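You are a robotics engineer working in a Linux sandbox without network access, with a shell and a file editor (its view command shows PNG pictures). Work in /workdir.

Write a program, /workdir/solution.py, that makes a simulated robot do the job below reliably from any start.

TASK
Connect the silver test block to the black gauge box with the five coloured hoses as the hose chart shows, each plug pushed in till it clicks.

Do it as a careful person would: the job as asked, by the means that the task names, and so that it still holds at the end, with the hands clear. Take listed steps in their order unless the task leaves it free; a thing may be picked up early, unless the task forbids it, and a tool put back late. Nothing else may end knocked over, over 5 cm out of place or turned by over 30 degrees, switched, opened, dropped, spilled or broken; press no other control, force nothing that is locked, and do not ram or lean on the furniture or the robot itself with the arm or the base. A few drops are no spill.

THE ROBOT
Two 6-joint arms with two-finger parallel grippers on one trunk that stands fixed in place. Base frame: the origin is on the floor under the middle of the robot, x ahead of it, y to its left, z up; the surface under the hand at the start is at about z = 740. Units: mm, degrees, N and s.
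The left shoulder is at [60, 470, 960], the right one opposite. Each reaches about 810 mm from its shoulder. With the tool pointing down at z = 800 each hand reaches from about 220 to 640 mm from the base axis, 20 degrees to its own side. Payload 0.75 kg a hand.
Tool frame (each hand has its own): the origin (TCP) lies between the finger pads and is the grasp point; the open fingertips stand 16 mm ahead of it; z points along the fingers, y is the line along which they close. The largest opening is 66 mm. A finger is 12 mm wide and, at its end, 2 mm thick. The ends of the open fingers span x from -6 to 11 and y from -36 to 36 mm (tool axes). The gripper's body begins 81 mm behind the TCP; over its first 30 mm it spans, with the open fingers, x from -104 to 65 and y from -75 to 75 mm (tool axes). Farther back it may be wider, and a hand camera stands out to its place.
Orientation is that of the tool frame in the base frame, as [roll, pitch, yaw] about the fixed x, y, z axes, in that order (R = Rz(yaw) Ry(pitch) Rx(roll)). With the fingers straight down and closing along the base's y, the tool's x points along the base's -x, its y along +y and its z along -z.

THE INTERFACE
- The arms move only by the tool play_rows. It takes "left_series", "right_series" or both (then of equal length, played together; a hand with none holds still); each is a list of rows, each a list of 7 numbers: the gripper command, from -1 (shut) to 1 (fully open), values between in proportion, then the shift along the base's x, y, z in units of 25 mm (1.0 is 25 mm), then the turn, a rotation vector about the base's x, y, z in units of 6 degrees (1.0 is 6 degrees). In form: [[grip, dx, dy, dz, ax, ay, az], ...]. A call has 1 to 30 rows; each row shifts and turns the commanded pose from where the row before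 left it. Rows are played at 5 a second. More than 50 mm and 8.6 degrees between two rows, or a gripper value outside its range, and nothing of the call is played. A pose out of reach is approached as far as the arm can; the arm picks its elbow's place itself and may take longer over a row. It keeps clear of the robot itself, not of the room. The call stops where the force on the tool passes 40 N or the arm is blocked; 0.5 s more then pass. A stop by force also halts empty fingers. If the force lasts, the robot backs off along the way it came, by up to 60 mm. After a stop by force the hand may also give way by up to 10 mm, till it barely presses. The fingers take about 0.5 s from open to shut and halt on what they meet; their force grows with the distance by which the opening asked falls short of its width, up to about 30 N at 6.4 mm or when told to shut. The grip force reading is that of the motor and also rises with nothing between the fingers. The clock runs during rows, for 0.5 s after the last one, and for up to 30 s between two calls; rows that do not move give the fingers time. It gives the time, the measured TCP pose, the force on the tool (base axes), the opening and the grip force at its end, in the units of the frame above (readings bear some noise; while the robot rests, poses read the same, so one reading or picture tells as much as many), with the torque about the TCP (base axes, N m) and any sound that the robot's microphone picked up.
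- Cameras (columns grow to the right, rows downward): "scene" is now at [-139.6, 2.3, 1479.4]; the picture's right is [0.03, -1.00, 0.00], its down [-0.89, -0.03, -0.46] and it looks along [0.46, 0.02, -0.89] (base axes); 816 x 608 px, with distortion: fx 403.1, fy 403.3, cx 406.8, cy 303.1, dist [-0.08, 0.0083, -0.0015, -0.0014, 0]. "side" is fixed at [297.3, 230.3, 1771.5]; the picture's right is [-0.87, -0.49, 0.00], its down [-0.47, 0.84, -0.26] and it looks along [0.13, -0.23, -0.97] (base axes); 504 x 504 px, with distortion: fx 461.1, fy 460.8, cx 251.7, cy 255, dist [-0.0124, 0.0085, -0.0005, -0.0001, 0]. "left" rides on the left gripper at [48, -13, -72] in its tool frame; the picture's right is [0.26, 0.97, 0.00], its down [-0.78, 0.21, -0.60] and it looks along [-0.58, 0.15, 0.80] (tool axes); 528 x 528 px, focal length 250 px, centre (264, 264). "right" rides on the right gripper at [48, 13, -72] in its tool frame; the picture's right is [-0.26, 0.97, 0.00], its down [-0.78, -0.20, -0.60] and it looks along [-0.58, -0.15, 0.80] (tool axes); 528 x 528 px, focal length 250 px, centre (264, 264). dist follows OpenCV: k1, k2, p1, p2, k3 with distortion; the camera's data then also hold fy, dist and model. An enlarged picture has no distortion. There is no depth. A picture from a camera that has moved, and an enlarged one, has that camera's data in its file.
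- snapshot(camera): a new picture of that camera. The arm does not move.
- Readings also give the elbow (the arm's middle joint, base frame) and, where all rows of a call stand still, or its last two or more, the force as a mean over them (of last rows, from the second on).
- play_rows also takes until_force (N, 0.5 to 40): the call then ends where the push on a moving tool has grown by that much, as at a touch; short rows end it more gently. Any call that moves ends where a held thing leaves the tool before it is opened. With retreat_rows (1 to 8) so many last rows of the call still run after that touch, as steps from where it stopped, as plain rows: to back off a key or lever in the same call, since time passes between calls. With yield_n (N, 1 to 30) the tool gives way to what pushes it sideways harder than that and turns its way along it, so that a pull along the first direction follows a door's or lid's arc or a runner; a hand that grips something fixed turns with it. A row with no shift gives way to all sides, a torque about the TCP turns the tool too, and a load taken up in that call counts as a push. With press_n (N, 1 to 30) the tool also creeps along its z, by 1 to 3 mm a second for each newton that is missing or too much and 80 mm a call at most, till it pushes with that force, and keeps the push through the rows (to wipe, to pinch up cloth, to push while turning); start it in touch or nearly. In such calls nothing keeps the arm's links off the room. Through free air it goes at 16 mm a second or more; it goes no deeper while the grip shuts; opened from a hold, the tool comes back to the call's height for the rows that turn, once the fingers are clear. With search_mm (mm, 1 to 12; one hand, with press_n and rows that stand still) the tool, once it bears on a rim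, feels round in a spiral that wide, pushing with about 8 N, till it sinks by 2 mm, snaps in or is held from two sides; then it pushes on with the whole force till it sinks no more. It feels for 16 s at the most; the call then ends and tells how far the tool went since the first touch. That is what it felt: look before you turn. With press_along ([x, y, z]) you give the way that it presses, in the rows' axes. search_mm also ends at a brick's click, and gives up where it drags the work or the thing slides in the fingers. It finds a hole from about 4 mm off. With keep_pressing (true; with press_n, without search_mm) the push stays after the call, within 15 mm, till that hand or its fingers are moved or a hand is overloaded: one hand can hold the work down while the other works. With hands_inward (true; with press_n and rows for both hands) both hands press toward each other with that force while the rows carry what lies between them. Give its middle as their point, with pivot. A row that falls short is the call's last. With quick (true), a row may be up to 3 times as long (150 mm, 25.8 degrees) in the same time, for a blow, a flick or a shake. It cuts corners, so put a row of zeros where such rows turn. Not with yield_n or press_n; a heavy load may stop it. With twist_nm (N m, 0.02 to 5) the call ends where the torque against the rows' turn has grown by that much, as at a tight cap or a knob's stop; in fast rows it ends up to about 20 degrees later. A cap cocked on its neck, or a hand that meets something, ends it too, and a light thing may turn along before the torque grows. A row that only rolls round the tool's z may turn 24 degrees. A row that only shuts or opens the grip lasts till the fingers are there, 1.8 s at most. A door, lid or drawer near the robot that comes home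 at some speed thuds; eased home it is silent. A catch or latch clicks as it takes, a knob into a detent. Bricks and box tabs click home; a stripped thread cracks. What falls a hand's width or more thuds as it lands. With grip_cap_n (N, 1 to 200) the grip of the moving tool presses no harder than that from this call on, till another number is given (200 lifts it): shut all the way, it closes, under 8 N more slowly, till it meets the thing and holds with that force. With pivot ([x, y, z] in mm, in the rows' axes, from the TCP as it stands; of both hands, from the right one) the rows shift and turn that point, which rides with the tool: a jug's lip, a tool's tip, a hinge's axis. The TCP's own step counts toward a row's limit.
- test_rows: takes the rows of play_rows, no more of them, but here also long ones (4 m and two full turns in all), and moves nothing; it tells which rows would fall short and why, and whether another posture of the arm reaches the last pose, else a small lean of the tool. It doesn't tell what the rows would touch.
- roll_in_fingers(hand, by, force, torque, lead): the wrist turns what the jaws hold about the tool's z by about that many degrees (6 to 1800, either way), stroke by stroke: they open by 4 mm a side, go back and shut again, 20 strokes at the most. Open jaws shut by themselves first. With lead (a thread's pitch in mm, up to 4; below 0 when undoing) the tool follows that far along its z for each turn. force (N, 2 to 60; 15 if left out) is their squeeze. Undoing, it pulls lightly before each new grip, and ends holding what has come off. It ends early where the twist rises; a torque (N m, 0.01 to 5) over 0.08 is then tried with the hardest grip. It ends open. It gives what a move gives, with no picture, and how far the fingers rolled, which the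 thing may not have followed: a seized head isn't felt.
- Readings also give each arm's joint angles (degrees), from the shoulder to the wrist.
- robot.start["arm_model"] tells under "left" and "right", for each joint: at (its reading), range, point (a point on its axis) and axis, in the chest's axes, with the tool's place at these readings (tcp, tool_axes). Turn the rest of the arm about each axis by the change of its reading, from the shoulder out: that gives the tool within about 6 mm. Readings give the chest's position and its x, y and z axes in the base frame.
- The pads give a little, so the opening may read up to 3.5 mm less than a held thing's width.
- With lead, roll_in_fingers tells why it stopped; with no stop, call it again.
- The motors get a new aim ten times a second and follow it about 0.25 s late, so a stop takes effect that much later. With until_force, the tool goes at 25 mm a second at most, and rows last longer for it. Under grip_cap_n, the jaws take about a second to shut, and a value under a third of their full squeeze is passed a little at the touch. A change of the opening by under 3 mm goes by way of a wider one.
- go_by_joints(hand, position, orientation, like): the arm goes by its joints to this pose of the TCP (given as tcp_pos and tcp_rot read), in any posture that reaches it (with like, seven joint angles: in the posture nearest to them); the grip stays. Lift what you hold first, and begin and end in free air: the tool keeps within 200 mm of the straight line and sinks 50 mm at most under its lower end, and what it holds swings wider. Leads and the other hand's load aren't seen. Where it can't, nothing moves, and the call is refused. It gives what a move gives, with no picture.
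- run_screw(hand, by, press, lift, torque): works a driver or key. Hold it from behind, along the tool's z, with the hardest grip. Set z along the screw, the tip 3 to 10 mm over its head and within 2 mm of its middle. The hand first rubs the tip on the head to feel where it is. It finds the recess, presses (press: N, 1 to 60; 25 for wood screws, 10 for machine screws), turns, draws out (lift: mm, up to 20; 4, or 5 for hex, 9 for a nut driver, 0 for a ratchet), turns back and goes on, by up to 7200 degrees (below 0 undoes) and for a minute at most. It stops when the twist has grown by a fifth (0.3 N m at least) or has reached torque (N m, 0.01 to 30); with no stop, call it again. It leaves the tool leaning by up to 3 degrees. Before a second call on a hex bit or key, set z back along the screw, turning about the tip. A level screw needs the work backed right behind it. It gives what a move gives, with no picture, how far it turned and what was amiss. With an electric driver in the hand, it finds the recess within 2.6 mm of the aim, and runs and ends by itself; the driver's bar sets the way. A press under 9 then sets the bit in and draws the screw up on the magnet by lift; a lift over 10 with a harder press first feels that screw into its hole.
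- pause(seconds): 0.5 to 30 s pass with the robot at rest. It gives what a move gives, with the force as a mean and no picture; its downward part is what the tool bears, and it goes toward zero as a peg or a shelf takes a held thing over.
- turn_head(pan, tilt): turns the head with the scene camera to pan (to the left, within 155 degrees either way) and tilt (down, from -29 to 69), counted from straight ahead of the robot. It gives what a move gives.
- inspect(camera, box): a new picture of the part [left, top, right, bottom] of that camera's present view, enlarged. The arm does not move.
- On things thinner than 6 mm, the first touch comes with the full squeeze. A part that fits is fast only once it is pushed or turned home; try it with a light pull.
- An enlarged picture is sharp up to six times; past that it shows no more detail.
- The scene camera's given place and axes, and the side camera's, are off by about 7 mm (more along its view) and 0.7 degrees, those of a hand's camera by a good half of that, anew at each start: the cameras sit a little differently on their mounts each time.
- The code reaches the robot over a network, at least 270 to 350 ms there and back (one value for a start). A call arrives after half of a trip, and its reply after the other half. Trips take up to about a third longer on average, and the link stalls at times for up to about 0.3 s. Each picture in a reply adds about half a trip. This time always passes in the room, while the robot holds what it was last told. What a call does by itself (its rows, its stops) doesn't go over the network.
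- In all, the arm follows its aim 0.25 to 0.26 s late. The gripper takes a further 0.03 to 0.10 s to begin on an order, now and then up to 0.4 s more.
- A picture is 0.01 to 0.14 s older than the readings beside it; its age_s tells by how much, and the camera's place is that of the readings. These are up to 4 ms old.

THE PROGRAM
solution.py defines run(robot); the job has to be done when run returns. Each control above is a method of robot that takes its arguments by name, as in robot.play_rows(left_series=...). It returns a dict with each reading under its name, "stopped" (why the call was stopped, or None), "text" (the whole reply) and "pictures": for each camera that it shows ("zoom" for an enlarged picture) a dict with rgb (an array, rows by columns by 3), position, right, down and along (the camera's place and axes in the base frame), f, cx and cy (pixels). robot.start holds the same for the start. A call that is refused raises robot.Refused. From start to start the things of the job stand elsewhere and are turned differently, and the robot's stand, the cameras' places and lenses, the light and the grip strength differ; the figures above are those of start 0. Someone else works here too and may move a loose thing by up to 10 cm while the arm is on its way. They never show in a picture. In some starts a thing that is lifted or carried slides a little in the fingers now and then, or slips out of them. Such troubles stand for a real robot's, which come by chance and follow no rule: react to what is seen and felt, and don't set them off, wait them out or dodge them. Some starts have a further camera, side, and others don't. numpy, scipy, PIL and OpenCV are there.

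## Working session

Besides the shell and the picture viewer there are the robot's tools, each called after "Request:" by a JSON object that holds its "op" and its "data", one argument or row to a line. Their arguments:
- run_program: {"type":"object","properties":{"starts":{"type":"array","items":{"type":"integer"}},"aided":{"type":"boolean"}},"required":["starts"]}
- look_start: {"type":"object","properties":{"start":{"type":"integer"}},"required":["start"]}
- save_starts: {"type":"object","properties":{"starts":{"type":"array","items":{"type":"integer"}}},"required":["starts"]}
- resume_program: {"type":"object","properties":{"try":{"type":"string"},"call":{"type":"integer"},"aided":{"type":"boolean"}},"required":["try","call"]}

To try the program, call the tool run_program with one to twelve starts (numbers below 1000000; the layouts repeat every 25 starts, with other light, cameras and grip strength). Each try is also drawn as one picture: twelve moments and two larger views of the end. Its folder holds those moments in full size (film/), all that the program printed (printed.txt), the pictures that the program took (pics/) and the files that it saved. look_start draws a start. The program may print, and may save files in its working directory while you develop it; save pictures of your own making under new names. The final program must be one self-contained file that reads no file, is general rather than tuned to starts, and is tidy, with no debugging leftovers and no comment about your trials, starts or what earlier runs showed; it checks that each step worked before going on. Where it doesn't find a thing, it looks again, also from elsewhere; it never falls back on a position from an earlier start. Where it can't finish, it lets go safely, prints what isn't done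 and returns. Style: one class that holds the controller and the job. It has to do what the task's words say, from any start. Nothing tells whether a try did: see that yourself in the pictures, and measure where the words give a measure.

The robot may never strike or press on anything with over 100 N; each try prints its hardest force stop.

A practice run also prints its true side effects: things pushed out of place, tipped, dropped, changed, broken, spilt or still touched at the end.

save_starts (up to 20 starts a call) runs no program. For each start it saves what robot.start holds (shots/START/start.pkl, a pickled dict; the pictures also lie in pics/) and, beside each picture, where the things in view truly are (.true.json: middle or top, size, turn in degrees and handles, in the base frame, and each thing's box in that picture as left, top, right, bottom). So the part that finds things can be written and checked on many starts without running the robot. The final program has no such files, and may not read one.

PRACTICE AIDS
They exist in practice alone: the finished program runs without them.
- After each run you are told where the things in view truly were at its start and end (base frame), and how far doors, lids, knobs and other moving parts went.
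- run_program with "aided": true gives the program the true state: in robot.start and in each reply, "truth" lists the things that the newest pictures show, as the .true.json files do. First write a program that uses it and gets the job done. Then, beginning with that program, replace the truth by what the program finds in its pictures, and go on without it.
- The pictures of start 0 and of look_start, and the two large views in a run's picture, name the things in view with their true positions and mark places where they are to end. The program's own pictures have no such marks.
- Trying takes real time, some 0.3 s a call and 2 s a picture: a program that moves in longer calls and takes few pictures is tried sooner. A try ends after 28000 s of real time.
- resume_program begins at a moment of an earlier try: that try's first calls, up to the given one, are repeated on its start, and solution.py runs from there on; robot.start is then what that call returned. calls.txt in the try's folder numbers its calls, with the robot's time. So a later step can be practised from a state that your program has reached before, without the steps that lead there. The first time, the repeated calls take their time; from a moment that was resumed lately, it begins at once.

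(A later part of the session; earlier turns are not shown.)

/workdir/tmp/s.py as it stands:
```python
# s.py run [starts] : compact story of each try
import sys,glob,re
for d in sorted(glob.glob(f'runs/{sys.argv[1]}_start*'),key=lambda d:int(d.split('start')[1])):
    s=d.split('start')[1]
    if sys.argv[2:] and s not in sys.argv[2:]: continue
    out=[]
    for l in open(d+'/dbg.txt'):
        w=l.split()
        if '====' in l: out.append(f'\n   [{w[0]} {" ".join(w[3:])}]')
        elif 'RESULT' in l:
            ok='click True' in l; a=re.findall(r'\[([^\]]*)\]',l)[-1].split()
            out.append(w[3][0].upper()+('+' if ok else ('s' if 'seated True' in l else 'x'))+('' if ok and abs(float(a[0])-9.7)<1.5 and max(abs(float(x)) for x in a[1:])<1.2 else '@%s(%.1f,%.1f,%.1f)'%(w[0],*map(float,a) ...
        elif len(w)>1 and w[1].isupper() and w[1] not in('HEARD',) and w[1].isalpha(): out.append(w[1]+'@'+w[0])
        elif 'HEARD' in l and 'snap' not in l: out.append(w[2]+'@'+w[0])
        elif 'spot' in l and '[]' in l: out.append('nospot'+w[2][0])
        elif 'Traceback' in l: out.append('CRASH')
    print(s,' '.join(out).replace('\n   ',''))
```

Request:
{"op": "run_program", "data": {
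  "starts": [50,3,4,6,8,10,12,13,14,17,18,19],
  "aided": true
}}

```text
start 50: the program ran to its end; ended at 518 s after 361 calls; force stops 0; side effects: none; picture: runs/038_start50/film.png
truly, at the start (base frame, mm): blue test hose middle [419.0, 43.0, 743.0]; blue test plug middle [413.0, 317.0, 749.0], turned 9.0 degrees; blue test plug middle [413.0, -231.0, 749.0], turned 169.0 degrees; green test hose middle [271.0, -36.0, 743.0]; green test plug middle [274.0, 238.0, 749.0], turned 170.0 degrees; green test plug middle [268.0, -310.0, 749.0], turned 0.0 degrees; red test hose middle [396.0, -43.0, 743.0]; red test plug middle [402.0, 232.0, 749.0], turned 162.0 degrees; red test plug middle [397.0, -317.0, 749.0], turned 173.0 degrees; yellow test hose middle [449.0, -39.0, 743.0]; yellow test plug middle [458.0, 235.0, 749.0], turned -1.0 degrees; yellow test plug middle [441.0, -313.0, 749.0], turned 1.0 degrees; white test hose middle [328.0, 29.0, 743.0]; white test plug middle [327.0, 304.0, 749.0], turned 171.0 degrees; white test plug middle [329.0, -244.0, 749.0], turned 1.0 degrees; black gauge box middle [551.0, -132.0, 776.0], turned -82.0 degrees
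truly, at the end (base frame, mm): blue test hose middle [368.0, 112.0, 756.0]; blue test plug middle [506.0, 274.0, 776.0], turned 95.0 degrees; blue test plug middle [478.0, -32.0, 776.0], turned 99.0 degrees; green test hose middle [393.0, 34.0, 764.0]; green test plug middle [512.0, 225.0, 776.0], turned 60.0 degrees; green test plug middle [495.0, -140.0, 776.0], turned 172.0 degrees; red test hose middle [372.0, 39.0, 754.0]; red test plug middle [517.0, 175.0, 776.0], turned -57.0 degrees; red test plug middle [486.0, -86.0, 776.0], turned 161.0 degrees; yellow test hose middle [410.0, -69.0, 755.0]; yellow test plug middle [522.0, 126.0, 776.0], turned -86.0 degrees; yellow test plug middle [509.0, -249.0, 776.0], turned 104.0 degrees; white test hose middle [386.0, -61.0, 758.0]; white test plug middle [529.0, 76.0, 776.0], turned -84.0 degrees; white test plug middle [501.0, -195.0, 776.0], turned -119.0 degrees; blue check valve middle [360.0, -491.0, 755.0], turned 130.0 degrees
All five hoses are connected.

start 3: the program ran to its end; ended at 705 s after 460 calls; force stops 0; side effects: none; picture: runs/038_start3/film.png
truly, at the start (base frame, mm): blue test hose middle [380.0, 94.0, 743.0]; blue test plug middle [381.0, 368.0, 749.0], turned 1.0 degrees; blue test plug middle [380.0, -180.0, 749.0], turned 2.0 degrees; green test hose middle [241.0, -16.0, 743.0]; green test plug middle [245.0, 258.0, 749.0], turned 170.0 degrees; green test plug middle [237.0, -290.0, 749.0], turned 0.0 degrees; red test hose middle [350.0, 21.0, 743.0]; red test plug middle [344.0, 295.0, 749.0], turned 5.0 degrees; red test plug middle [355.0, -252.0, 749.0], turned 2.0 degrees; yellow test hose middle [413.0, 56.0, 743.0]; yellow test plug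 middle [413.0, 330.0, 749.0], turned 1.0 degrees; yellow test plug middle [413.0, -219.0, 749.0], turned 3.0 degrees; white test hose middle [301.0, 71.0, 743.0]; white test plug middle [312.0, 345.0, 749.0], turned 168.0 degrees; white test plug middle [289.0, -203.0, 749.0], turned -2.0 degrees; black gauge box middle [510.0, -90.0, 776.0], turned -98.0 degrees
truly, at the end (base frame, mm): blue test hose middle [328.0, 144.0, 759.0]; blue test plug middle [428.0, 323.0, 776.0], turned -85.0 degrees; blue test plug middle [468.0, 26.0, 776.0], turned -97.0 degrees; green test hose middle [327.0, 96.0, 762.0]; green test plug middle [433.0, 273.0, 776.0], turned 99.0 degrees; green test plug middle [454.0, -83.0, 776.0], turned 121.0 degrees; red test hose middle [318.0, 106.0, 757.0]; red test plug middle [438.0, 224.0, 776.0], turned 16.0 degrees; red test plug middle [460.0, -28.0, 776.0], turned -103.0 degrees; yellow test hose middle [328.0, 3.0, 757.0]; yellow test plug middle [443.0, 173.0, 776.0], turned 92.0 degrees; yellow test plug middle [439.0, -191.0, 776.0], turned 118.0 degrees; white test hose middle [326.0, -6.0, 758.0]; white test plug middle [448.0, 124.0, 776.0], turned 85.0 degrees; white test plug middle [444.0, -137.0, 775.0], turned 98.0 degrees; blue check valve middle [310.0, -441.0, 755.0], turned 130.0 degrees
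All five hoses are connected.

start 4: the program ran to its end; ended at 666 s after 423 calls; force stops 0; side effects: none; picture: runs/038_start4/film.png
truly, at the start (base frame, mm): blue test hose middle [426.0, 91.0, 745.0]; blue test plug middle [413.0, 363.0, 747.0], turned 0.0 degrees; blue test plug middle [426.0, -182.0, 748.0], turned 176.0 degrees; green test hose middle [296.0, 62.0, 743.0]; green test plug middle [283.0, 336.0, 749.0], turned 173.0 degrees; green test plug middle [308.0, -212.0, 749.0], turned 3.0 degrees; red test hose middle [459.0, 108.0, 743.0]; red test plug middle [493.0, 376.0, 749.0], turned -175.0 degrees; red test plug middle [374.0, -152.0, 749.0], turned 158.0 degrees; yellow test hose middle [578.0, 41.0, 743.0]; yellow test plug middle [512.0, 307.0, 749.0], turned 14.0 degrees; yellow test plug middle [645.0, -225.0, 749.0], turned -166.0 degrees; white test hose middle [332.0, 133.0, 743.0]; white test plug middle [343.0, 407.0, 749.0], turned 168.0 degrees; white test plug middle [321.0, -141.0, 749.0], turned -1.0 degrees; silver test block middle [623.0, 267.0, 773.0], turned -88.0 degrees
truly, at the end (base frame, mm): blue test hose middle [408.0, 228.0, 756.0]; blue test plug middle [568.0, 365.0, 776.0], turned -86.0 degrees; blue test plug middle [497.0, 64.0, 776.0], turned -95.0 degrees; green test hose middle [419.0, 144.0, 763.0]; green test plug middle [569.0, 315.0, 776.0], turned -17.0 degrees; green test plug middle [491.0, -45.0, 776.0], turned -93.0 degrees; red test hose middle [402.0, 155.0, 756.0]; red test plug middle [570.0, 266.0, 776.0], turned 14.0 degrees; red test plug middle [493.0, 9.0, 776.0], turned -94.0 degrees; yellow test hose middle [420.0, 43.0, 759.0]; yellow test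 plug middle [484.0, -155.0, 776.0], turned 86.0 degrees; yellow test plug middle [572.0, 215.0, 776.0], turned 92.0 degrees; white test hose middle [403.0, 54.0, 760.0]; white test plug middle [574.0, 166.0, 776.0], turned 74.0 degrees; white test plug middle [488.0, -100.0, 776.0], turned -114.0 degrees; blue check valve middle [360.0, -391.0, 755.0], turned 130.0 degrees
All five hoses are connected.

start 6: the program ran to its end; ended at 620 s after 432 calls; force stops 2, the hardest at 49 N; side effects: none; picture: runs/038_start6/film.png
truly, at the start (base frame, mm): blue test hose middle [363.0, 112.0, 743.0]; blue test plug middle [364.0, 386.0, 749.0], turned 1.0 degrees; blue test plug middle [363.0, -162.0, 749.0], turned 2.0 degrees; green test hose middle [231.0, 119.0, 743.0]; green test plug middle [232.0, 393.0, 749.0], turned 170.0 degrees; green test plug middle [230.0, -155.0, 749.0], turned 1.0 degrees; red test hose middle [329.0, 105.0, 743.0]; red test plug middle [329.0, 380.0, 749.0], turned 2.0 degrees; red test plug middle [329.0, -169.0, 749.0], turned 1.0 degrees; yellow test hose middle [486.0, 49.0, 743.0]; yellow test plug middle [506.0, 323.0, 749.0], turned -3.0 degrees; yellow test plug middle [466.0, -224.0, 749.0], turned 2.0 degrees; white test hose middle [284.0, 117.0, 743.0]; white test plug middle [290.0, 391.0, 749.0], turned 169.0 degrees; white test plug middle [278.0, -157.0, 749.0], turned 0.0 degrees; black gauge box middle [553.0, -34.0, 776.0], turned -95.0 degrees
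truly, at the end (base frame, mm): blue test hose middle [392.0, 242.0, 757.0]; blue test plug middle [531.0, 385.0, 776.0], turned 87.0 degrees; blue test plug middle [505.0, 80.0, 776.0], turned -96.0 degrees; green test hose middle [401.0, 158.0, 763.0]; green test plug middle [531.0, 335.0, 776.0], turned -93.0 degrees; green test plug middle [496.0, -29.0, 776.0], turned -99.0 degrees; red test hose middle [384.0, 168.0, 754.0]; red test plug middle [530.0, 285.0, 776.0], turned 83.0 degrees; red test plug middle [501.0, 25.0, 776.0], turned -95.0 degrees; yellow test hose middle [401.0, 55.0, 755.0]; yellow test plug middle [529.0, 235.0, 776.0], turned -7.0 degrees; yellow test plug middle [487.0, -139.0, 776.0], turned -130.0 degrees; white test hose middle [380.0, 64.0, 756.0]; white test plug middle [528.0, 185.0, 776.0], turned 71.0 degrees; white test plug middle [492.0, -84.0, 776.0], turned 148.0 degrees; blue check valve middle [310.0, -391.0, 755.0], turned 130.0 degrees
All five hoses are connected.

start 8: the program ran to its end; ended at 654 s after 428 calls; force stops 0; side effects: none; picture: runs/038_start8/film.png
truly, at the start (base frame, mm): blue test hose middle [371.0, 84.0, 743.0]; blue test plug middle [370.0, 358.0, 749.0], turned 1.0 degrees; blue test plug middle [372.0, -190.0, 749.0], turned 2.0 degrees; green test hose middle [233.0, 57.0, 743.0]; green test plug middle [223.0, 331.0, 749.0], turned 173.0 degrees; green test plug middle [243.0, -217.0, 749.0], turned 3.0 degrees; red test hose middle [327.0, 54.0, 743.0]; red test plug middle [327.0, 328.0, 749.0], turned 5.0 degrees; red test plug middle [326.0, -220.0, 749.0], turned 1.0 degrees; yellow test hose middle [528.0, -23.0, 743.0]; yellow test plug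 middle [471.0, 245.0, 749.0], turned 13.0 degrees; yellow test plug middle [584.0, -291.0, 749.0], turned 70.0 degrees; white test hose middle [286.0, 85.0, 743.0]; white test plug middle [295.0, 358.0, 749.0], turned 169.0 degrees; white test plug middle [277.0, -189.0, 749.0], turned -1.0 degrees; black gauge box middle [529.0, -81.0, 778.0], turned -84.0 degrees
truly, at the end (base frame, mm): blue test hose middle [368.0, 182.0, 756.0]; blue test plug middle [518.0, 332.0, 776.0], turned -89.0 degrees; blue test plug middle [459.0, 22.0, 776.0], turned -85.0 degrees; green test hose middle [388.0, 97.0, 763.0]; green test plug middle [518.0, 282.0, 776.0], turned -92.0 degrees; green test plug middle [471.0, -87.0, 775.0], turned -125.0 degrees; red test hose middle [364.0, 106.0, 754.0]; red test plug middle [518.0, 232.0, 776.0], turned 15.0 degrees; red test plug middle [465.0, -33.0, 776.0], turned -97.0 degrees; yellow test hose middle [397.0, -8.0, 756.0]; yellow test plug middle [484.0, -196.0, 776.0], turned 93.0 degrees; yellow test plug middle [519.0, 182.0, 776.0], turned 91.0 degrees; white test hose middle [370.0, 0.0, 757.0]; white test plug middle [518.0, 132.0, 776.0], turned 60.0 degrees; white test plug middle [477.0, -142.0, 776.0], turned -115.0 degrees; blue check valve middle [310.0, -441.0, 755.0], turned 130.0 degrees
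All five hoses are connected.

start 10: the program ran to its end; ended at 649 s after 471 calls; force stops 0; side effects: none; picture: runs/038_start10/film.png
truly, at the start (base frame, mm): blue test hose middle [370.0, 48.0, 743.0]; blue test plug middle [368.0, 322.0, 749.0], turned 10.0 degrees; blue test plug middle [370.0, -226.0, 749.0], turned 1.0 degrees; green test hose middle [245.0, -77.0, 745.0]; green test plug middle [282.0, 194.0, 747.0], turned 170.0 degrees; green test plug middle [249.0, -349.0, 747.0], turned 7.0 degrees; red test hose middle [350.0, -22.0, 743.0]; red test plug middle [339.0, 252.0, 749.0], turned 175.0 degrees; red test plug middle [364.0, -295.0, 749.0], turned 4.0 degrees; yellow test hose middle [419.0, 5.0, 743.0]; yellow test plug middle [422.0, 279.0, 749.0], turned 0.0 degrees; yellow test plug middle [416.0, -269.0, 749.0], turned 5.0 degrees; white test hose middle [243.0, 14.0, 744.0]; white test plug middle [225.0, 279.0, 747.0], turned 167.0 degrees; white test plug middle [258.0, -251.0, 747.0], turned -15.0 degrees; silver test block middle [508.0, 184.0, 773.0], turned -94.0 degrees
truly, at the end (base frame, mm): blue test hose middle [349.0, 131.0, 759.0]; blue test plug middle [463.0, 287.0, 776.0], turned 86.0 degrees; blue test plug middle [482.0, -25.0, 776.0], turned 83.0 degrees; green test hose middle [357.0, 57.0, 756.0]; green test plug middle [458.0, 237.0, 776.0], turned 86.0 degrees; green test plug middle [468.0, -134.0, 776.0], turned 85.0 degrees; red test hose middle [335.0, 61.0, 755.0]; red test plug middle [455.0, 188.0, 776.0], turned 23.0 degrees; red test plug middle [475.0, -80.0, 776.0], turned 165.0 degrees; yellow test hose middle [355.0, -48.0, 754.0]; yellow test plug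 middle [453.0, 138.0, 776.0], turned -27.0 degrees; yellow test plug middle [455.0, -243.0, 775.0], turned 167.0 degrees; white test hose middle [326.0, -44.0, 756.0]; white test plug middle [448.0, 89.0, 776.0], turned 91.0 degrees; white test plug middle [462.0, -189.0, 776.0], turned 86.0 degrees; red check valve middle [310.0, -434.0, 755.0], turned 170.0 degrees
All five hoses are connected.

start 12: the program ran to its end; ended at 594 s after 411 calls; force stops 0; side effects: none; picture: runs/038_start12/film.png
truly, at the start (base frame, mm): blue test hose middle [363.0, 116.0, 743.0]; blue test plug middle [366.0, 390.0, 749.0], turned 0.0 degrees; blue test plug middle [361.0, -158.0, 749.0], turned 1.0 degrees; green test hose middle [242.0, 124.0, 743.0]; green test plug middle [244.0, 398.0, 749.0], turned 150.0 degrees; green test plug middle [239.0, -150.0, 749.0], turned 0.0 degrees; red test hose middle [259.0, 20.0, 743.0]; red test plug middle [264.0, 294.0, 749.0], turned 3.0 degrees; red test plug middle [254.0, -254.0, 749.0], turned 0.0 degrees; yellow test hose middle [402.0, 92.0, 743.0]; yellow test plug middle [407.0, 366.0, 749.0], turned 0.0 degrees; yellow test plug middle [398.0, -182.0, 749.0], turned 5.0 degrees; white test hose middle [295.0, 121.0, 743.0]; white test plug middle [310.0, 395.0, 749.0], turned 147.0 degrees; white test plug middle [280.0, -152.0, 749.0], turned -2.0 degrees; silver test block middle [554.0, 289.0, 773.0], turned -82.0 degrees
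truly, at the end (base frame, mm): blue test hose middle [366.0, 234.0, 758.0]; blue test plug middle [487.0, 380.0, 776.0], turned 96.0 degrees; blue test plug middle [503.0, 80.0, 776.0], turned -109.0 degrees; green test hose middle [364.0, 160.0, 763.0]; green test plug middle [495.0, 330.0, 776.0], turned -82.0 degrees; green test plug middle [471.0, -26.0, 776.0], turned -106.0 degrees; red test hose middle [360.0, 167.0, 756.0]; red test plug middle [502.0, 281.0, 776.0], turned 62.0 degrees; red test plug middle [487.0, 27.0, 776.0], turned -109.0 degrees; yellow test hose middle [361.0, 66.0, 754.0]; yellow test plug middle [510.0, 232.0, 776.0], turned -43.0 degrees; yellow test plug middle [439.0, -130.0, 776.0], turned 102.0 degrees; white test hose middle [355.0, 74.0, 756.0]; white test plug middle [517.0, 182.0, 776.0], turned -43.0 degrees; white test plug middle [455.0, -78.0, 776.0], turned 148.0 degrees; blue check valve middle [310.0, -391.0, 755.0], turned 130.0 degrees
All five hoses are connected.

start 13: the program ran to its end; ended at 799 s after 511 calls; force stops 0; side effects: none; picture: runs/038_start13/film.png
truly, at the start (base frame, mm): blue test hose middle [368.0, 28.0, 743.0]; blue test plug middle [370.0, 302.0, 749.0], turned 0.0 degrees; blue test plug middle [367.0, -246.0, 749.0], turned 2.0 degrees; green test hose middle [243.0, 19.0, 743.0]; green test plug middle [242.0, 293.0, 749.0], turned 171.0 degrees; green test plug middle [245.0, -255.0, 749.0], turned 1.0 degrees; red test hose middle [314.0, -34.0, 743.0]; red test plug middle [305.0, 240.0, 749.0], turned 6.0 degrees; red test plug middle [324.0, -307.0, 749.0], turned 3.0 degrees; yellow test hose middle [425.0, 18.0, 743.0]; yellow test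 plug middle [432.0, 292.0, 749.0], turned -1.0 degrees; yellow test plug middle [417.0, -256.0, 749.0], turned 4.0 degrees; white test hose middle [293.0, 48.0, 743.0]; white test plug middle [281.0, 321.0, 749.0], turned 155.0 degrees; white test plug middle [304.0, -226.0, 749.0], turned 3.0 degrees; black gauge box middle [524.0, -159.0, 776.0], turned -103.0 degrees
truly, at the end (base frame, mm): blue test hose middle [347.0, 113.0, 758.0]; blue test plug middle [455.0, 269.0, 776.0], turned 82.0 degrees; blue test plug middle [492.0, -39.0, 776.0], turned -104.0 degrees; green test hose middle [350.0, 37.0, 762.0]; green test plug middle [463.0, 219.0, 776.0], turned -73.0 degrees; green test plug middle [468.0, -147.0, 776.0], turned -97.0 degrees; red test hose middle [361.0, 63.0, 758.0]; red test plug middle [472.0, 170.0, 776.0], turned 100.0 degrees; red test plug middle [480.0, -93.0, 776.0], turned -113.0 degrees; yellow test hose middle [366.0, -56.0, 756.0]; yellow test plug middle [480.0, 121.0, 776.0], turned 66.0 degrees; yellow test plug middle [440.0, -253.0, 775.0], turned 124.0 degrees; white test hose middle [357.0, -62.0, 759.0]; white test plug middle [489.0, 72.0, 776.0], turned 99.0 degrees; white test plug middle [455.0, -200.0, 776.0], turned 78.0 degrees; blue check valve middle [310.0, -491.0, 755.0], turned 130.0 degrees
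All five hoses are connected.

start 14: the program ran to its end; ended at 585 s after 408 calls; force stops 1, the hardest at 50 N; side effects: ph inlet0 tipped; ph inlet0 was pushed out of place; picture: runs/038_start14/film.png
truly, at the start (base frame, mm): blue test hose middle [344.0, 41.0, 743.0]; blue test plug middle [375.0, 311.0, 749.0], turned 2.0 degrees; blue test plug middle [367.0, -228.0, 749.0], turned -166.0 degrees; green test hose middle [227.0, 31.0, 743.0]; green test plug middle [247.0, 303.0, 749.0], turned 179.0 degrees; green test plug middle [225.0, -243.0, 749.0], turned 3.0 degrees; red test hose middle [272.0, -28.0, 745.0]; red test plug middle [188.0, 227.0, 748.0], turned -133.0 degrees; red test plug middle [304.0, -299.0, 747.0], turned 6.0 degrees; yellow test hose middle [416.0, 34.0, 743.0]; yellow test plug middle [418.0, 308.0, 749.0], turned 0.0 degrees; yellow test plug middle [414.0, -240.0, 749.0], turned 8.0 degrees; white test hose middle [369.0, -49.0, 745.0]; white test plug middle [335.0, 223.0, 748.0], turned -2.0 degrees; white test plug middle [403.0, -320.0, 748.0], turned -176.0 degrees; black gauge box middle [512.0, -126.0, 776.0], turned -94.0 degrees
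truly, at the end (base frame, mm): blue test hose middle [331.0, 122.0, 755.0]; blue test plug middle [460.0, 268.0, 776.0], turned -44.0 degrees; blue test plug middle [463.0, -12.0, 776.0], turned -100.0 degrees; green test hose middle [345.0, 45.0, 758.0]; green test plug middle [475.0, 220.0, 776.0], turned 70.0 degrees; green test plug middle [454.0, -121.0, 776.0], turned -129.0 degrees; red test hose middle [339.0, 53.0, 761.0]; red test plug middle [489.0, 173.0, 776.0], turned 106.0 degrees; red test plug middle [459.0, -67.0, 776.0], turned 86.0 degrees; yellow test hose middle [361.0, -48.0, 755.0]; yellow test plug middle [504.0, 125.0, 776.0], turned 90.0 degrees; yellow test plug middle [446.0, -231.0, 776.0], turned 151.0 degrees; white test hose middle [353.0, -51.0, 760.0]; white test plug middle [519.0, 77.0, 776.0], turned -73.0 degrees; white test plug middle [451.0, -177.0, 776.0], turned -94.0 degrees; red check valve middle [310.0, -434.0, 755.0], turned 170.0 degrees
All five hoses are connected.

start 17: the program ran to its end; ended at 545 s after 366 calls; force stops 0; side effects: none; picture: runs/038_start17/film.png
truly, at the start (base frame, mm): blue test hose middle [373.0, 87.0, 743.0]; blue test plug middle [370.0, 361.0, 749.0], turned -178.0 degrees; blue test plug middle [373.0, -187.0, 749.0], turned 1.0 degrees; green test hose middle [229.0, 93.0, 743.0]; green test plug middle [237.0, 367.0, 749.0], turned 169.0 degrees; green test plug middle [222.0, -181.0, 749.0], turned -1.0 degrees; red test hose middle [354.0, 17.0, 746.0]; red test plug middle [399.0, 282.0, 748.0], turned 158.0 degrees; red test plug middle [375.0, -255.0, 747.0], turned 8.0 degrees; yellow test hose middle [428.0, 74.0, 743.0]; yellow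 test plug middle [427.0, 348.0, 749.0], turned 1.0 degrees; yellow test plug middle [427.0, -200.0, 749.0], turned 6.0 degrees; white test hose middle [301.0, 92.0, 744.0]; white test plug middle [313.0, 366.0, 747.0], turned 179.0 degrees; white test plug middle [297.0, -182.0, 747.0], turned -1.0 degrees; black gauge box middle [568.0, -81.0, 776.0], turned -85.0 degrees
truly, at the end (base frame, mm): blue test hose middle [364.0, 172.0, 759.0]; blue test plug middle [470.0, 335.0, 776.0], turned 90.0 degrees; blue test plug middle [500.0, 23.0, 776.0], turned 98.0 degrees; green test hose middle [383.0, 91.0, 764.0]; green test plug middle [470.0, 285.0, 776.0], turned 87.0 degrees; green test plug middle [510.0, -86.0, 776.0], turned -31.0 degrees; red test hose middle [360.0, 92.0, 756.0]; red test plug middle [470.0, 235.0, 776.0], turned 91.0 degrees; red test plug middle [506.0, -31.0, 776.0], turned 95.0 degrees; yellow test hose middle [395.0, -15.0, 755.0]; yellow test plug middle [471.0, 185.0, 776.0], turned -73.0 degrees; yellow test plug middle [521.0, -196.0, 776.0], turned 126.0 degrees; white test hose middle [366.0, -11.0, 756.0]; white test plug middle [470.0, 136.0, 776.0], turned 90.0 degrees; white test plug middle [516.0, -141.0, 776.0], turned 95.0 degrees; blue check valve middle [310.0, -441.0, 755.0], turned 130.0 degrees
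All five hoses are connected.

start 18: the program ran to its end; ended at 506 s after 336 calls; force stops 0; side effects: th green hose a is still touched; picture: runs/038_start18/film.png
truly, at the start (base frame, mm): blue test hose middle [420.0, -67.0, 743.0]; blue test plug middle [426.0, 207.0, 749.0], turned 0.0 degrees; blue test plug middle [415.0, -341.0, 749.0], turned 1.0 degrees; green test hose middle [282.0, -202.0, 744.0]; green test plug middle [280.0, 71.0, 747.0], turned -179.0 degrees; green test plug middle [292.0, -472.0, 748.0], turned 15.0 degrees; red test hose middle [376.0, -136.0, 743.0]; red test plug middle [392.0, 137.0, 749.0], turned 2.0 degrees; red test plug middle [361.0, -410.0, 749.0], turned -3.0 degrees; yellow test hose middle [485.0, -81.0, 743.0]; yellow test plug middle [497.0, 193.0, 749.0], turned -2.0 degrees; yellow test plug middle [473.0, -355.0, 749.0], turned 3.0 degrees; white test hose middle [315.0, -144.0, 746.0]; white test plug middle [343.0, 127.0, 747.0], turned -1.0 degrees; white test plug middle [264.0, -412.0, 751.0], turned 169.0 degrees; black gauge box middle [589.0, -225.0, 776.0], turned -100.0 degrees
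truly, at the end (base frame, mm): blue test hose middle [447.0, 59.0, 757.0]; blue test plug middle [595.0, 185.0, 776.0], turned -103.0 degrees; blue test plug middle [552.0, -106.0, 776.0], turned -99.0 degrees; green test hose middle [182.0, -108.0, 70.0]; green test plug middle [134.0, 15.0, 149.0], turned -16.0 degrees; green test plug middle [164.0, 23.0, 54.0], turned -145.0 degrees; red test hose middle [434.0, -18.0, 757.0]; red test plug middle [589.0, 85.0, 776.0], turned 72.0 degrees; red test plug middle [542.0, -161.0, 776.0], turned 80.0 degrees; yellow test hose middle [439.0, -127.0, 756.0]; yellow test plug middle [587.0, 35.0, 776.0], turned -91.0 degrees; yellow test plug middle [513.0, -322.0, 776.0], turned 81.0 degrees; white test hose middle [422.0, -118.0, 757.0]; white test plug middle [584.0, -15.0, 776.0], turned -93.0 degrees; white test plug middle [522.0, -268.0, 776.0], turned -100.0 degrees; blue check valve middle [360.0, -478.0, 755.0], turned 90.0 degrees
Not connected: green hose at the test block, green hose at the gauge box

start 19: the program ran to its end; ended at 625 s after 408 calls; force stops 1, the hardest at 40 N; side effects: none; picture: runs/038_start19/film.png
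truly, at the start (base frame, mm): blue test hose middle [374.0, 78.0, 743.0]; blue test plug middle [378.0, 352.0, 749.0], turned 0.0 degrees; blue test plug middle [370.0, -196.0, 749.0], turned 1.0 degrees; green test hose middle [215.0, 97.0, 743.0]; green test plug middle [214.0, 371.0, 749.0], turned 171.0 degrees; green test plug middle [216.0, -177.0, 749.0], turned 1.0 degrees; red test hose middle [327.0, 54.0, 743.0]; red test plug middle [321.0, 328.0, 749.0], turned 6.0 degrees; red test plug middle [334.0, -220.0, 749.0], turned 2.0 degrees; yellow test hose middle [491.0, -64.0, 743.0]; yellow test plug middle [440.0, 205.0, 749.0], turned -170.0 degrees; yellow test plug middle [543.0, -333.0, 749.0], turned 11.0 degrees; white test hose middle [280.0, 23.0, 743.0]; white test plug middle [275.0, 297.0, 749.0], turned 172.0 degrees; white test plug middle [286.0, -251.0, 749.0], turned 2.0 degrees; silver test block middle [526.0, 225.0, 773.0], turned -95.0 degrees
truly, at the end (base frame, mm): blue test hose middle [353.0, 179.0, 761.0]; blue test plug middle [483.0, 329.0, 776.0], turned 86.0 degrees; blue test plug middle [468.0, 20.0, 776.0], turned 91.0 degrees; green test hose middle [215.0, 97.0, 743.0]; green test plug middle [214.0, 371.0, 749.0], turned 174.0 degrees; green test plug middle [216.0, -177.0, 749.0], turned 2.0 degrees; red test hose middle [341.0, 101.0, 754.0]; red test plug middle [475.0, 229.0, 776.0], turned 79.0 degrees; red test plug middle [468.0, -35.0, 776.0], turned -93.0 degrees; yellow test hose middle [376.0, -18.0, 764.0]; yellow test plug middle [469.0, 179.0, 776.0], turned 86.0 degrees; yellow test plug middle [469.0, -199.0, 775.0], turned 91.0 degrees; white test hose middle [338.0, 0.0, 755.0]; white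 test plug middle [464.0, 130.0, 776.0], turned -47.0 degrees; white test plug middle [469.0, -144.0, 775.0], turned 145.0 degrees; blue check valve middle [310.0, -441.0, 755.0], turned 130.0 degrees
Not connected: green hose at the test block, green hose at the gauge box
```

```bash
cd /workdir && cp -r src tmp/src_v7 && python3 tmp/s.py 038 | head -150
```

```text
3 [21.3 yellow] L+@86.1(11.8,0.7,0.3) R+ [125.1 red] L+@189.8(11.9,0.5,-0.0) R+ [229.4 white] L+@294.3(11.8,0.5,0.1) R+ [332.9 green] L+ R+@432.6(11.3,-0.1,0.8) [440.5 blue] FETCH@440.5 LAY@466.9 [479.9 blue] FETCH@479.9 LAY@508.0 [521.6 blue] CROWDED@529.1 MISSED@529.1 [539.2 blue] CROWDED@546.9 MISSED@546.9 [557.2 blue] FETCH@557.2 LAY@582.6 [595.8 blue] R+@663.0(11.5,-0.2,-0.1) L+@695.4(11.3,0.4,-0.3)
4 [21.1 yellow] CROWDED@28.5 SHORT@78.9 STOPPED@80.7 LAY@99.8 [122.9 yellow] Rx@183.1(4.3,0.2,0.8) R+ L+ [252.1 blue] L+@315.3(11.2,-0.1,0.1) R+@347.4(12.6,-1.8,0.3) [356.1 red] R+@419.3(11.5,-0.9,0.3) L+ [458.2 white] CROWDED@466.2 L+ R+ [562.1 green] R+@623.5(11.8,-0.6,0.6) L+
6 [21.1 yellow] STOPPED@44.9 R+ L+@124.7(13.0,0.1,-0.4) [132.5 red] R+ L+@227.3(11.5,-0.3,0.2) [235.7 blue] R+@299.4(11.8,-0.6,0.5) L+@331.4(11.8,0.5,0.1) [340.0 white] L+ R+ [443.8 green] STOPPED@471.4 EMPTY@471.4 MISSED@474.2 STOPPED@475.3 [481.2 green] STOPPED@513.5 R+ [558.1 green] L+@611.8(11.3,-0.2,-0.0)
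8 [20.5 yellow] LAY@111.0 [134.7 yellow] R+ L+@234.0(12.1,-0.2,0.3) [241.6 red] R+ L+@336.0(12.7,0.2,0.4) [344.2 blue] R+@405.0(11.6,0.2,0.1) L+@437.3(12.0,0.1,0.0) [445.7 white] L+@509.0(12.2,-0.1,0.1) R+ [547.4 green] L+@614.0(12.3,0.4,0.2) R+
10 [20.8 yellow] L+@85.0(7.5,-1.9,0.9) R+@113.4(7.1,0.3,-0.2) [121.0 green] R+ L+ [218.8 red] L+@281.9(8.2,-1.5,0.2) R+ [320.4 blue] CROWDED@327.8 MISSED@343.3 [351.3 white] BADHOLD@376.7 MISSED@380.0 [387.7 blue] Rx@452.2(4.0,0.7,0.3) R+ L+ [520.9 white] R+ Lx@612.1(-3.3,-2.3,-1.4) L+@640.0(6.2,-2.1,0.3)
12 [21.6 yellow] L+@87.5(12.1,0.3,-0.4) R+ [127.0 white] L+ Rx@225.5(-0.3,1.0,-0.7) R+ [263.6 red] R+ L+@363.1(12.0,0.3,-0.5) [371.6 blue] R+@434.9(12.2,0.1,-1.1) L+ [475.2 green] R+@550.8(11.5,-0.9,0.6) L+@583.8(11.3,0.1,-0.2)
13 [20.9 white] CROWDED@27.9 BADHOLD@45.1 MISSED@48.8 [57.1 yellow] L+ BADHOLD@132.4 NOSOCKET@132.4 LAY@135.3 [150.7 yellow] R+@205.7(11.4,0.2,-0.4) [213.6 white] CROWDED@221.8 L+@277.9(12.3,-0.1,0.8) R+ [318.1 red] FETCH@318.1 FUMBLED@348.8 [357.0 red] MISSED@372.4 [390.2 red] MISSED@405.6 [423.0 red] FETCH@423.0 LAY@449.6 [464.2 blue] CROWDED@472.8 CROWDED@472.8 R+ L+ [577.2 red] CROWDED@586.3 CROWDED@586.3 L+@648.2(11.3,0.3,0.0) R+@680.6(11.4,0.8,-0.2) [689.4 green] R+@758.4(11.2,0.7,-0.1) L+@789.9(11.2,0.4,0.3)
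14 [20.2 white] L+@82.3(11.3,-0.1,-0.2) R+@114.6(11.0,0.8,1.6) [123.1 blue] R+ L+ [226.4 yellow] L+@289.2(11.6,0.3,-0.2) R+ [329.4 red] FETCH@329.4 LAY@357.1 [371.1 green] R+ L+@466.3(11.6,0.3,0.0) [474.0 red] CROWDED@481.5 CROWDED@481.5 STOPPED@490.4 L+ R+
17 [21.1 yellow] L+ R+ [127.0 red] R+ L+ [230.7 blue] R+@293.7(8.8,1.5,0.1) L+ [333.8 white] L+ R+ [436.8 green] R+ L+@535.8(11.2,0.6,-0.2)
18 [21.3 yellow] R+ L+ [128.4 red] BADHOLD@153.2 MISSED@156.9 [164.9 white] thud@189.3 L+@225.3(10.2,-1.2,-1.6) R+ [265.3 red] EMPTY@289.5 STOPPED@291.3 MISSED@291.3 [299.1 red] CROWDED@307.3 L+ R+@395.1(11.3,-0.0,0.2) [403.3 blue] L+ R+
19 [20.2 yellow] LAY@102.2 [115.0 red] R+@180.2(12.0,-0.3,0.4) L+@213.5(11.8,-0.0,0.3) [221.5 white] L+ R+@317.0(11.8,-0.3,0.2) [324.5 yellow] STOPPED@348.7 L+ R+ [435.4 blue] CROWDED@443.0 MISSED@460.5 [469.6 green] [475.0 blue] R+@546.5(12.8,-0.3,0.0) L+ [587.0 green] [592.1 green] [597.1 green] [602.4 green] [607.8 green] [613.2 green] [618.6 green]
50 [20.1 red] CROWDED@27.4 R+ L+ [120.4 blue] R+ L+@212.5(11.4,0.2,0.1) [220.5 yellow] L+ R+ [317.4 white] L+@378.0(11.3,0.5,-0.2) R+ [415.7 green] R+ L+@509.4(11.7,0.1,0.0)
```

```bash
cd /workdir && wc -l src/* && cat src/a_head.py
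```

```text
   55 src/a_head.py
  113 src/b_geo.py
  449 src/c_vis.py
  901 src/d_job.py
   42 src/dev.py
 1560 total
"""Connects the test block to the gauge box with the five hoses of the hose chart.

Each hose is taken by both plugs: the left hand serves the block, the right hand the gauge
box. The scene camera finds boxes and hoses; the hand cameras measure plug and socket.
Lengths are in mm, forces in N, and angles in degrees except for those of the joints.
"""
from collections import Counter
from itertools import permutations
from types import SimpleNamespace

import cv2
import numpy as np
from scipy import ndimage, sparse
from scipy.sparse.csgraph import dijkstra
from scipy.spatial.distance import cdist
from scipy.spatial.transform import Rotation

HANDS = ("left", "right")
SIDE = {"left": 1, "right": -1}
OTHER = {"left": "right", "right": "left"}
BOX_NAME = {"left": "test block", "right": "gauge box"}
COLOURS = ("blue", "green", "red", "yellow", "white")
CHART = {"blue": (0, 0), "green": (1, 2), "red": (2, 1), "yellow": (3, 4), "white": (4, 3)}

BENCH = 740.0
LYING_Z = BENCH + 8.5                       # axis of a plug that lies on the bench
HOSE_Z = BENCH + 3.3
SOCKET_Z = BENCH + 36.0
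CARRY_Z = BENCH + 85.0
SOCKET_PITCH = {"left": 50.0, "right": 55.0}
BOX_SIZE = {"left": (80.0, 276.0), "right": (90.0, 290.0)}
DIAL = np.array([57.0, 0.0, 37.0])          # top of a gauge's dial, from its socket
HEXAGON, PIN_TIP = 12.77, 24.4              # from the middle of the plug's hexagon to its ends
SEAT = 7.4                                  # depth of the pin at the catch
HOSE_LENGTH = 500.0
PAD_X, FINGER_TIP = 2.5, 16.0               # middle and end of the fingers, tool axes
FULL_OPENING, GRASP_OPENING, NARROW_OPENING = 66.0, 28.0, 22.0
GRASP_BACK = 1.5                            # pads behind the middle of the hexagon
PITCH = 22.0                                # lean of the tool that keeps the fingers off the box
HOSE_PITCH = 10.0
LAY_YAWS = (80, 50, 20)                     # outward from straight ahead, of a plug that is put down
GRASP_DEPTH = 5.0                           # fingertips below the axis of a held plug
IN_HAND = np.array([PAD_X - GRASP_BACK, 0, FINGER_TIP - GRASP_DEPTH])
ROUNDS = 24

PLAY = np.radians([0.15, 1.15, 0.43, 0.17, 0.26, 0.17])     # half the friction band of each joint
STIFFNESS = np.array([100.0, 95.0, 190.0, 40.0, 90.0, 60.0])  # N m per radian
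WRIST, ARM = 200.0, 606.0                   # from the TCP to the wrist, and on to the shoulder
LONGEST_SPAN = 580.0                        # of the wrist from the shoulder, with the elbow still bent

MAP_CORNER = np.array([160.0, -540.0])      # top view of the bench, one cell a mm
MAP_SIZE = (590, 1080)
UP = np.array([0.0, 0.0, 1.0])
```

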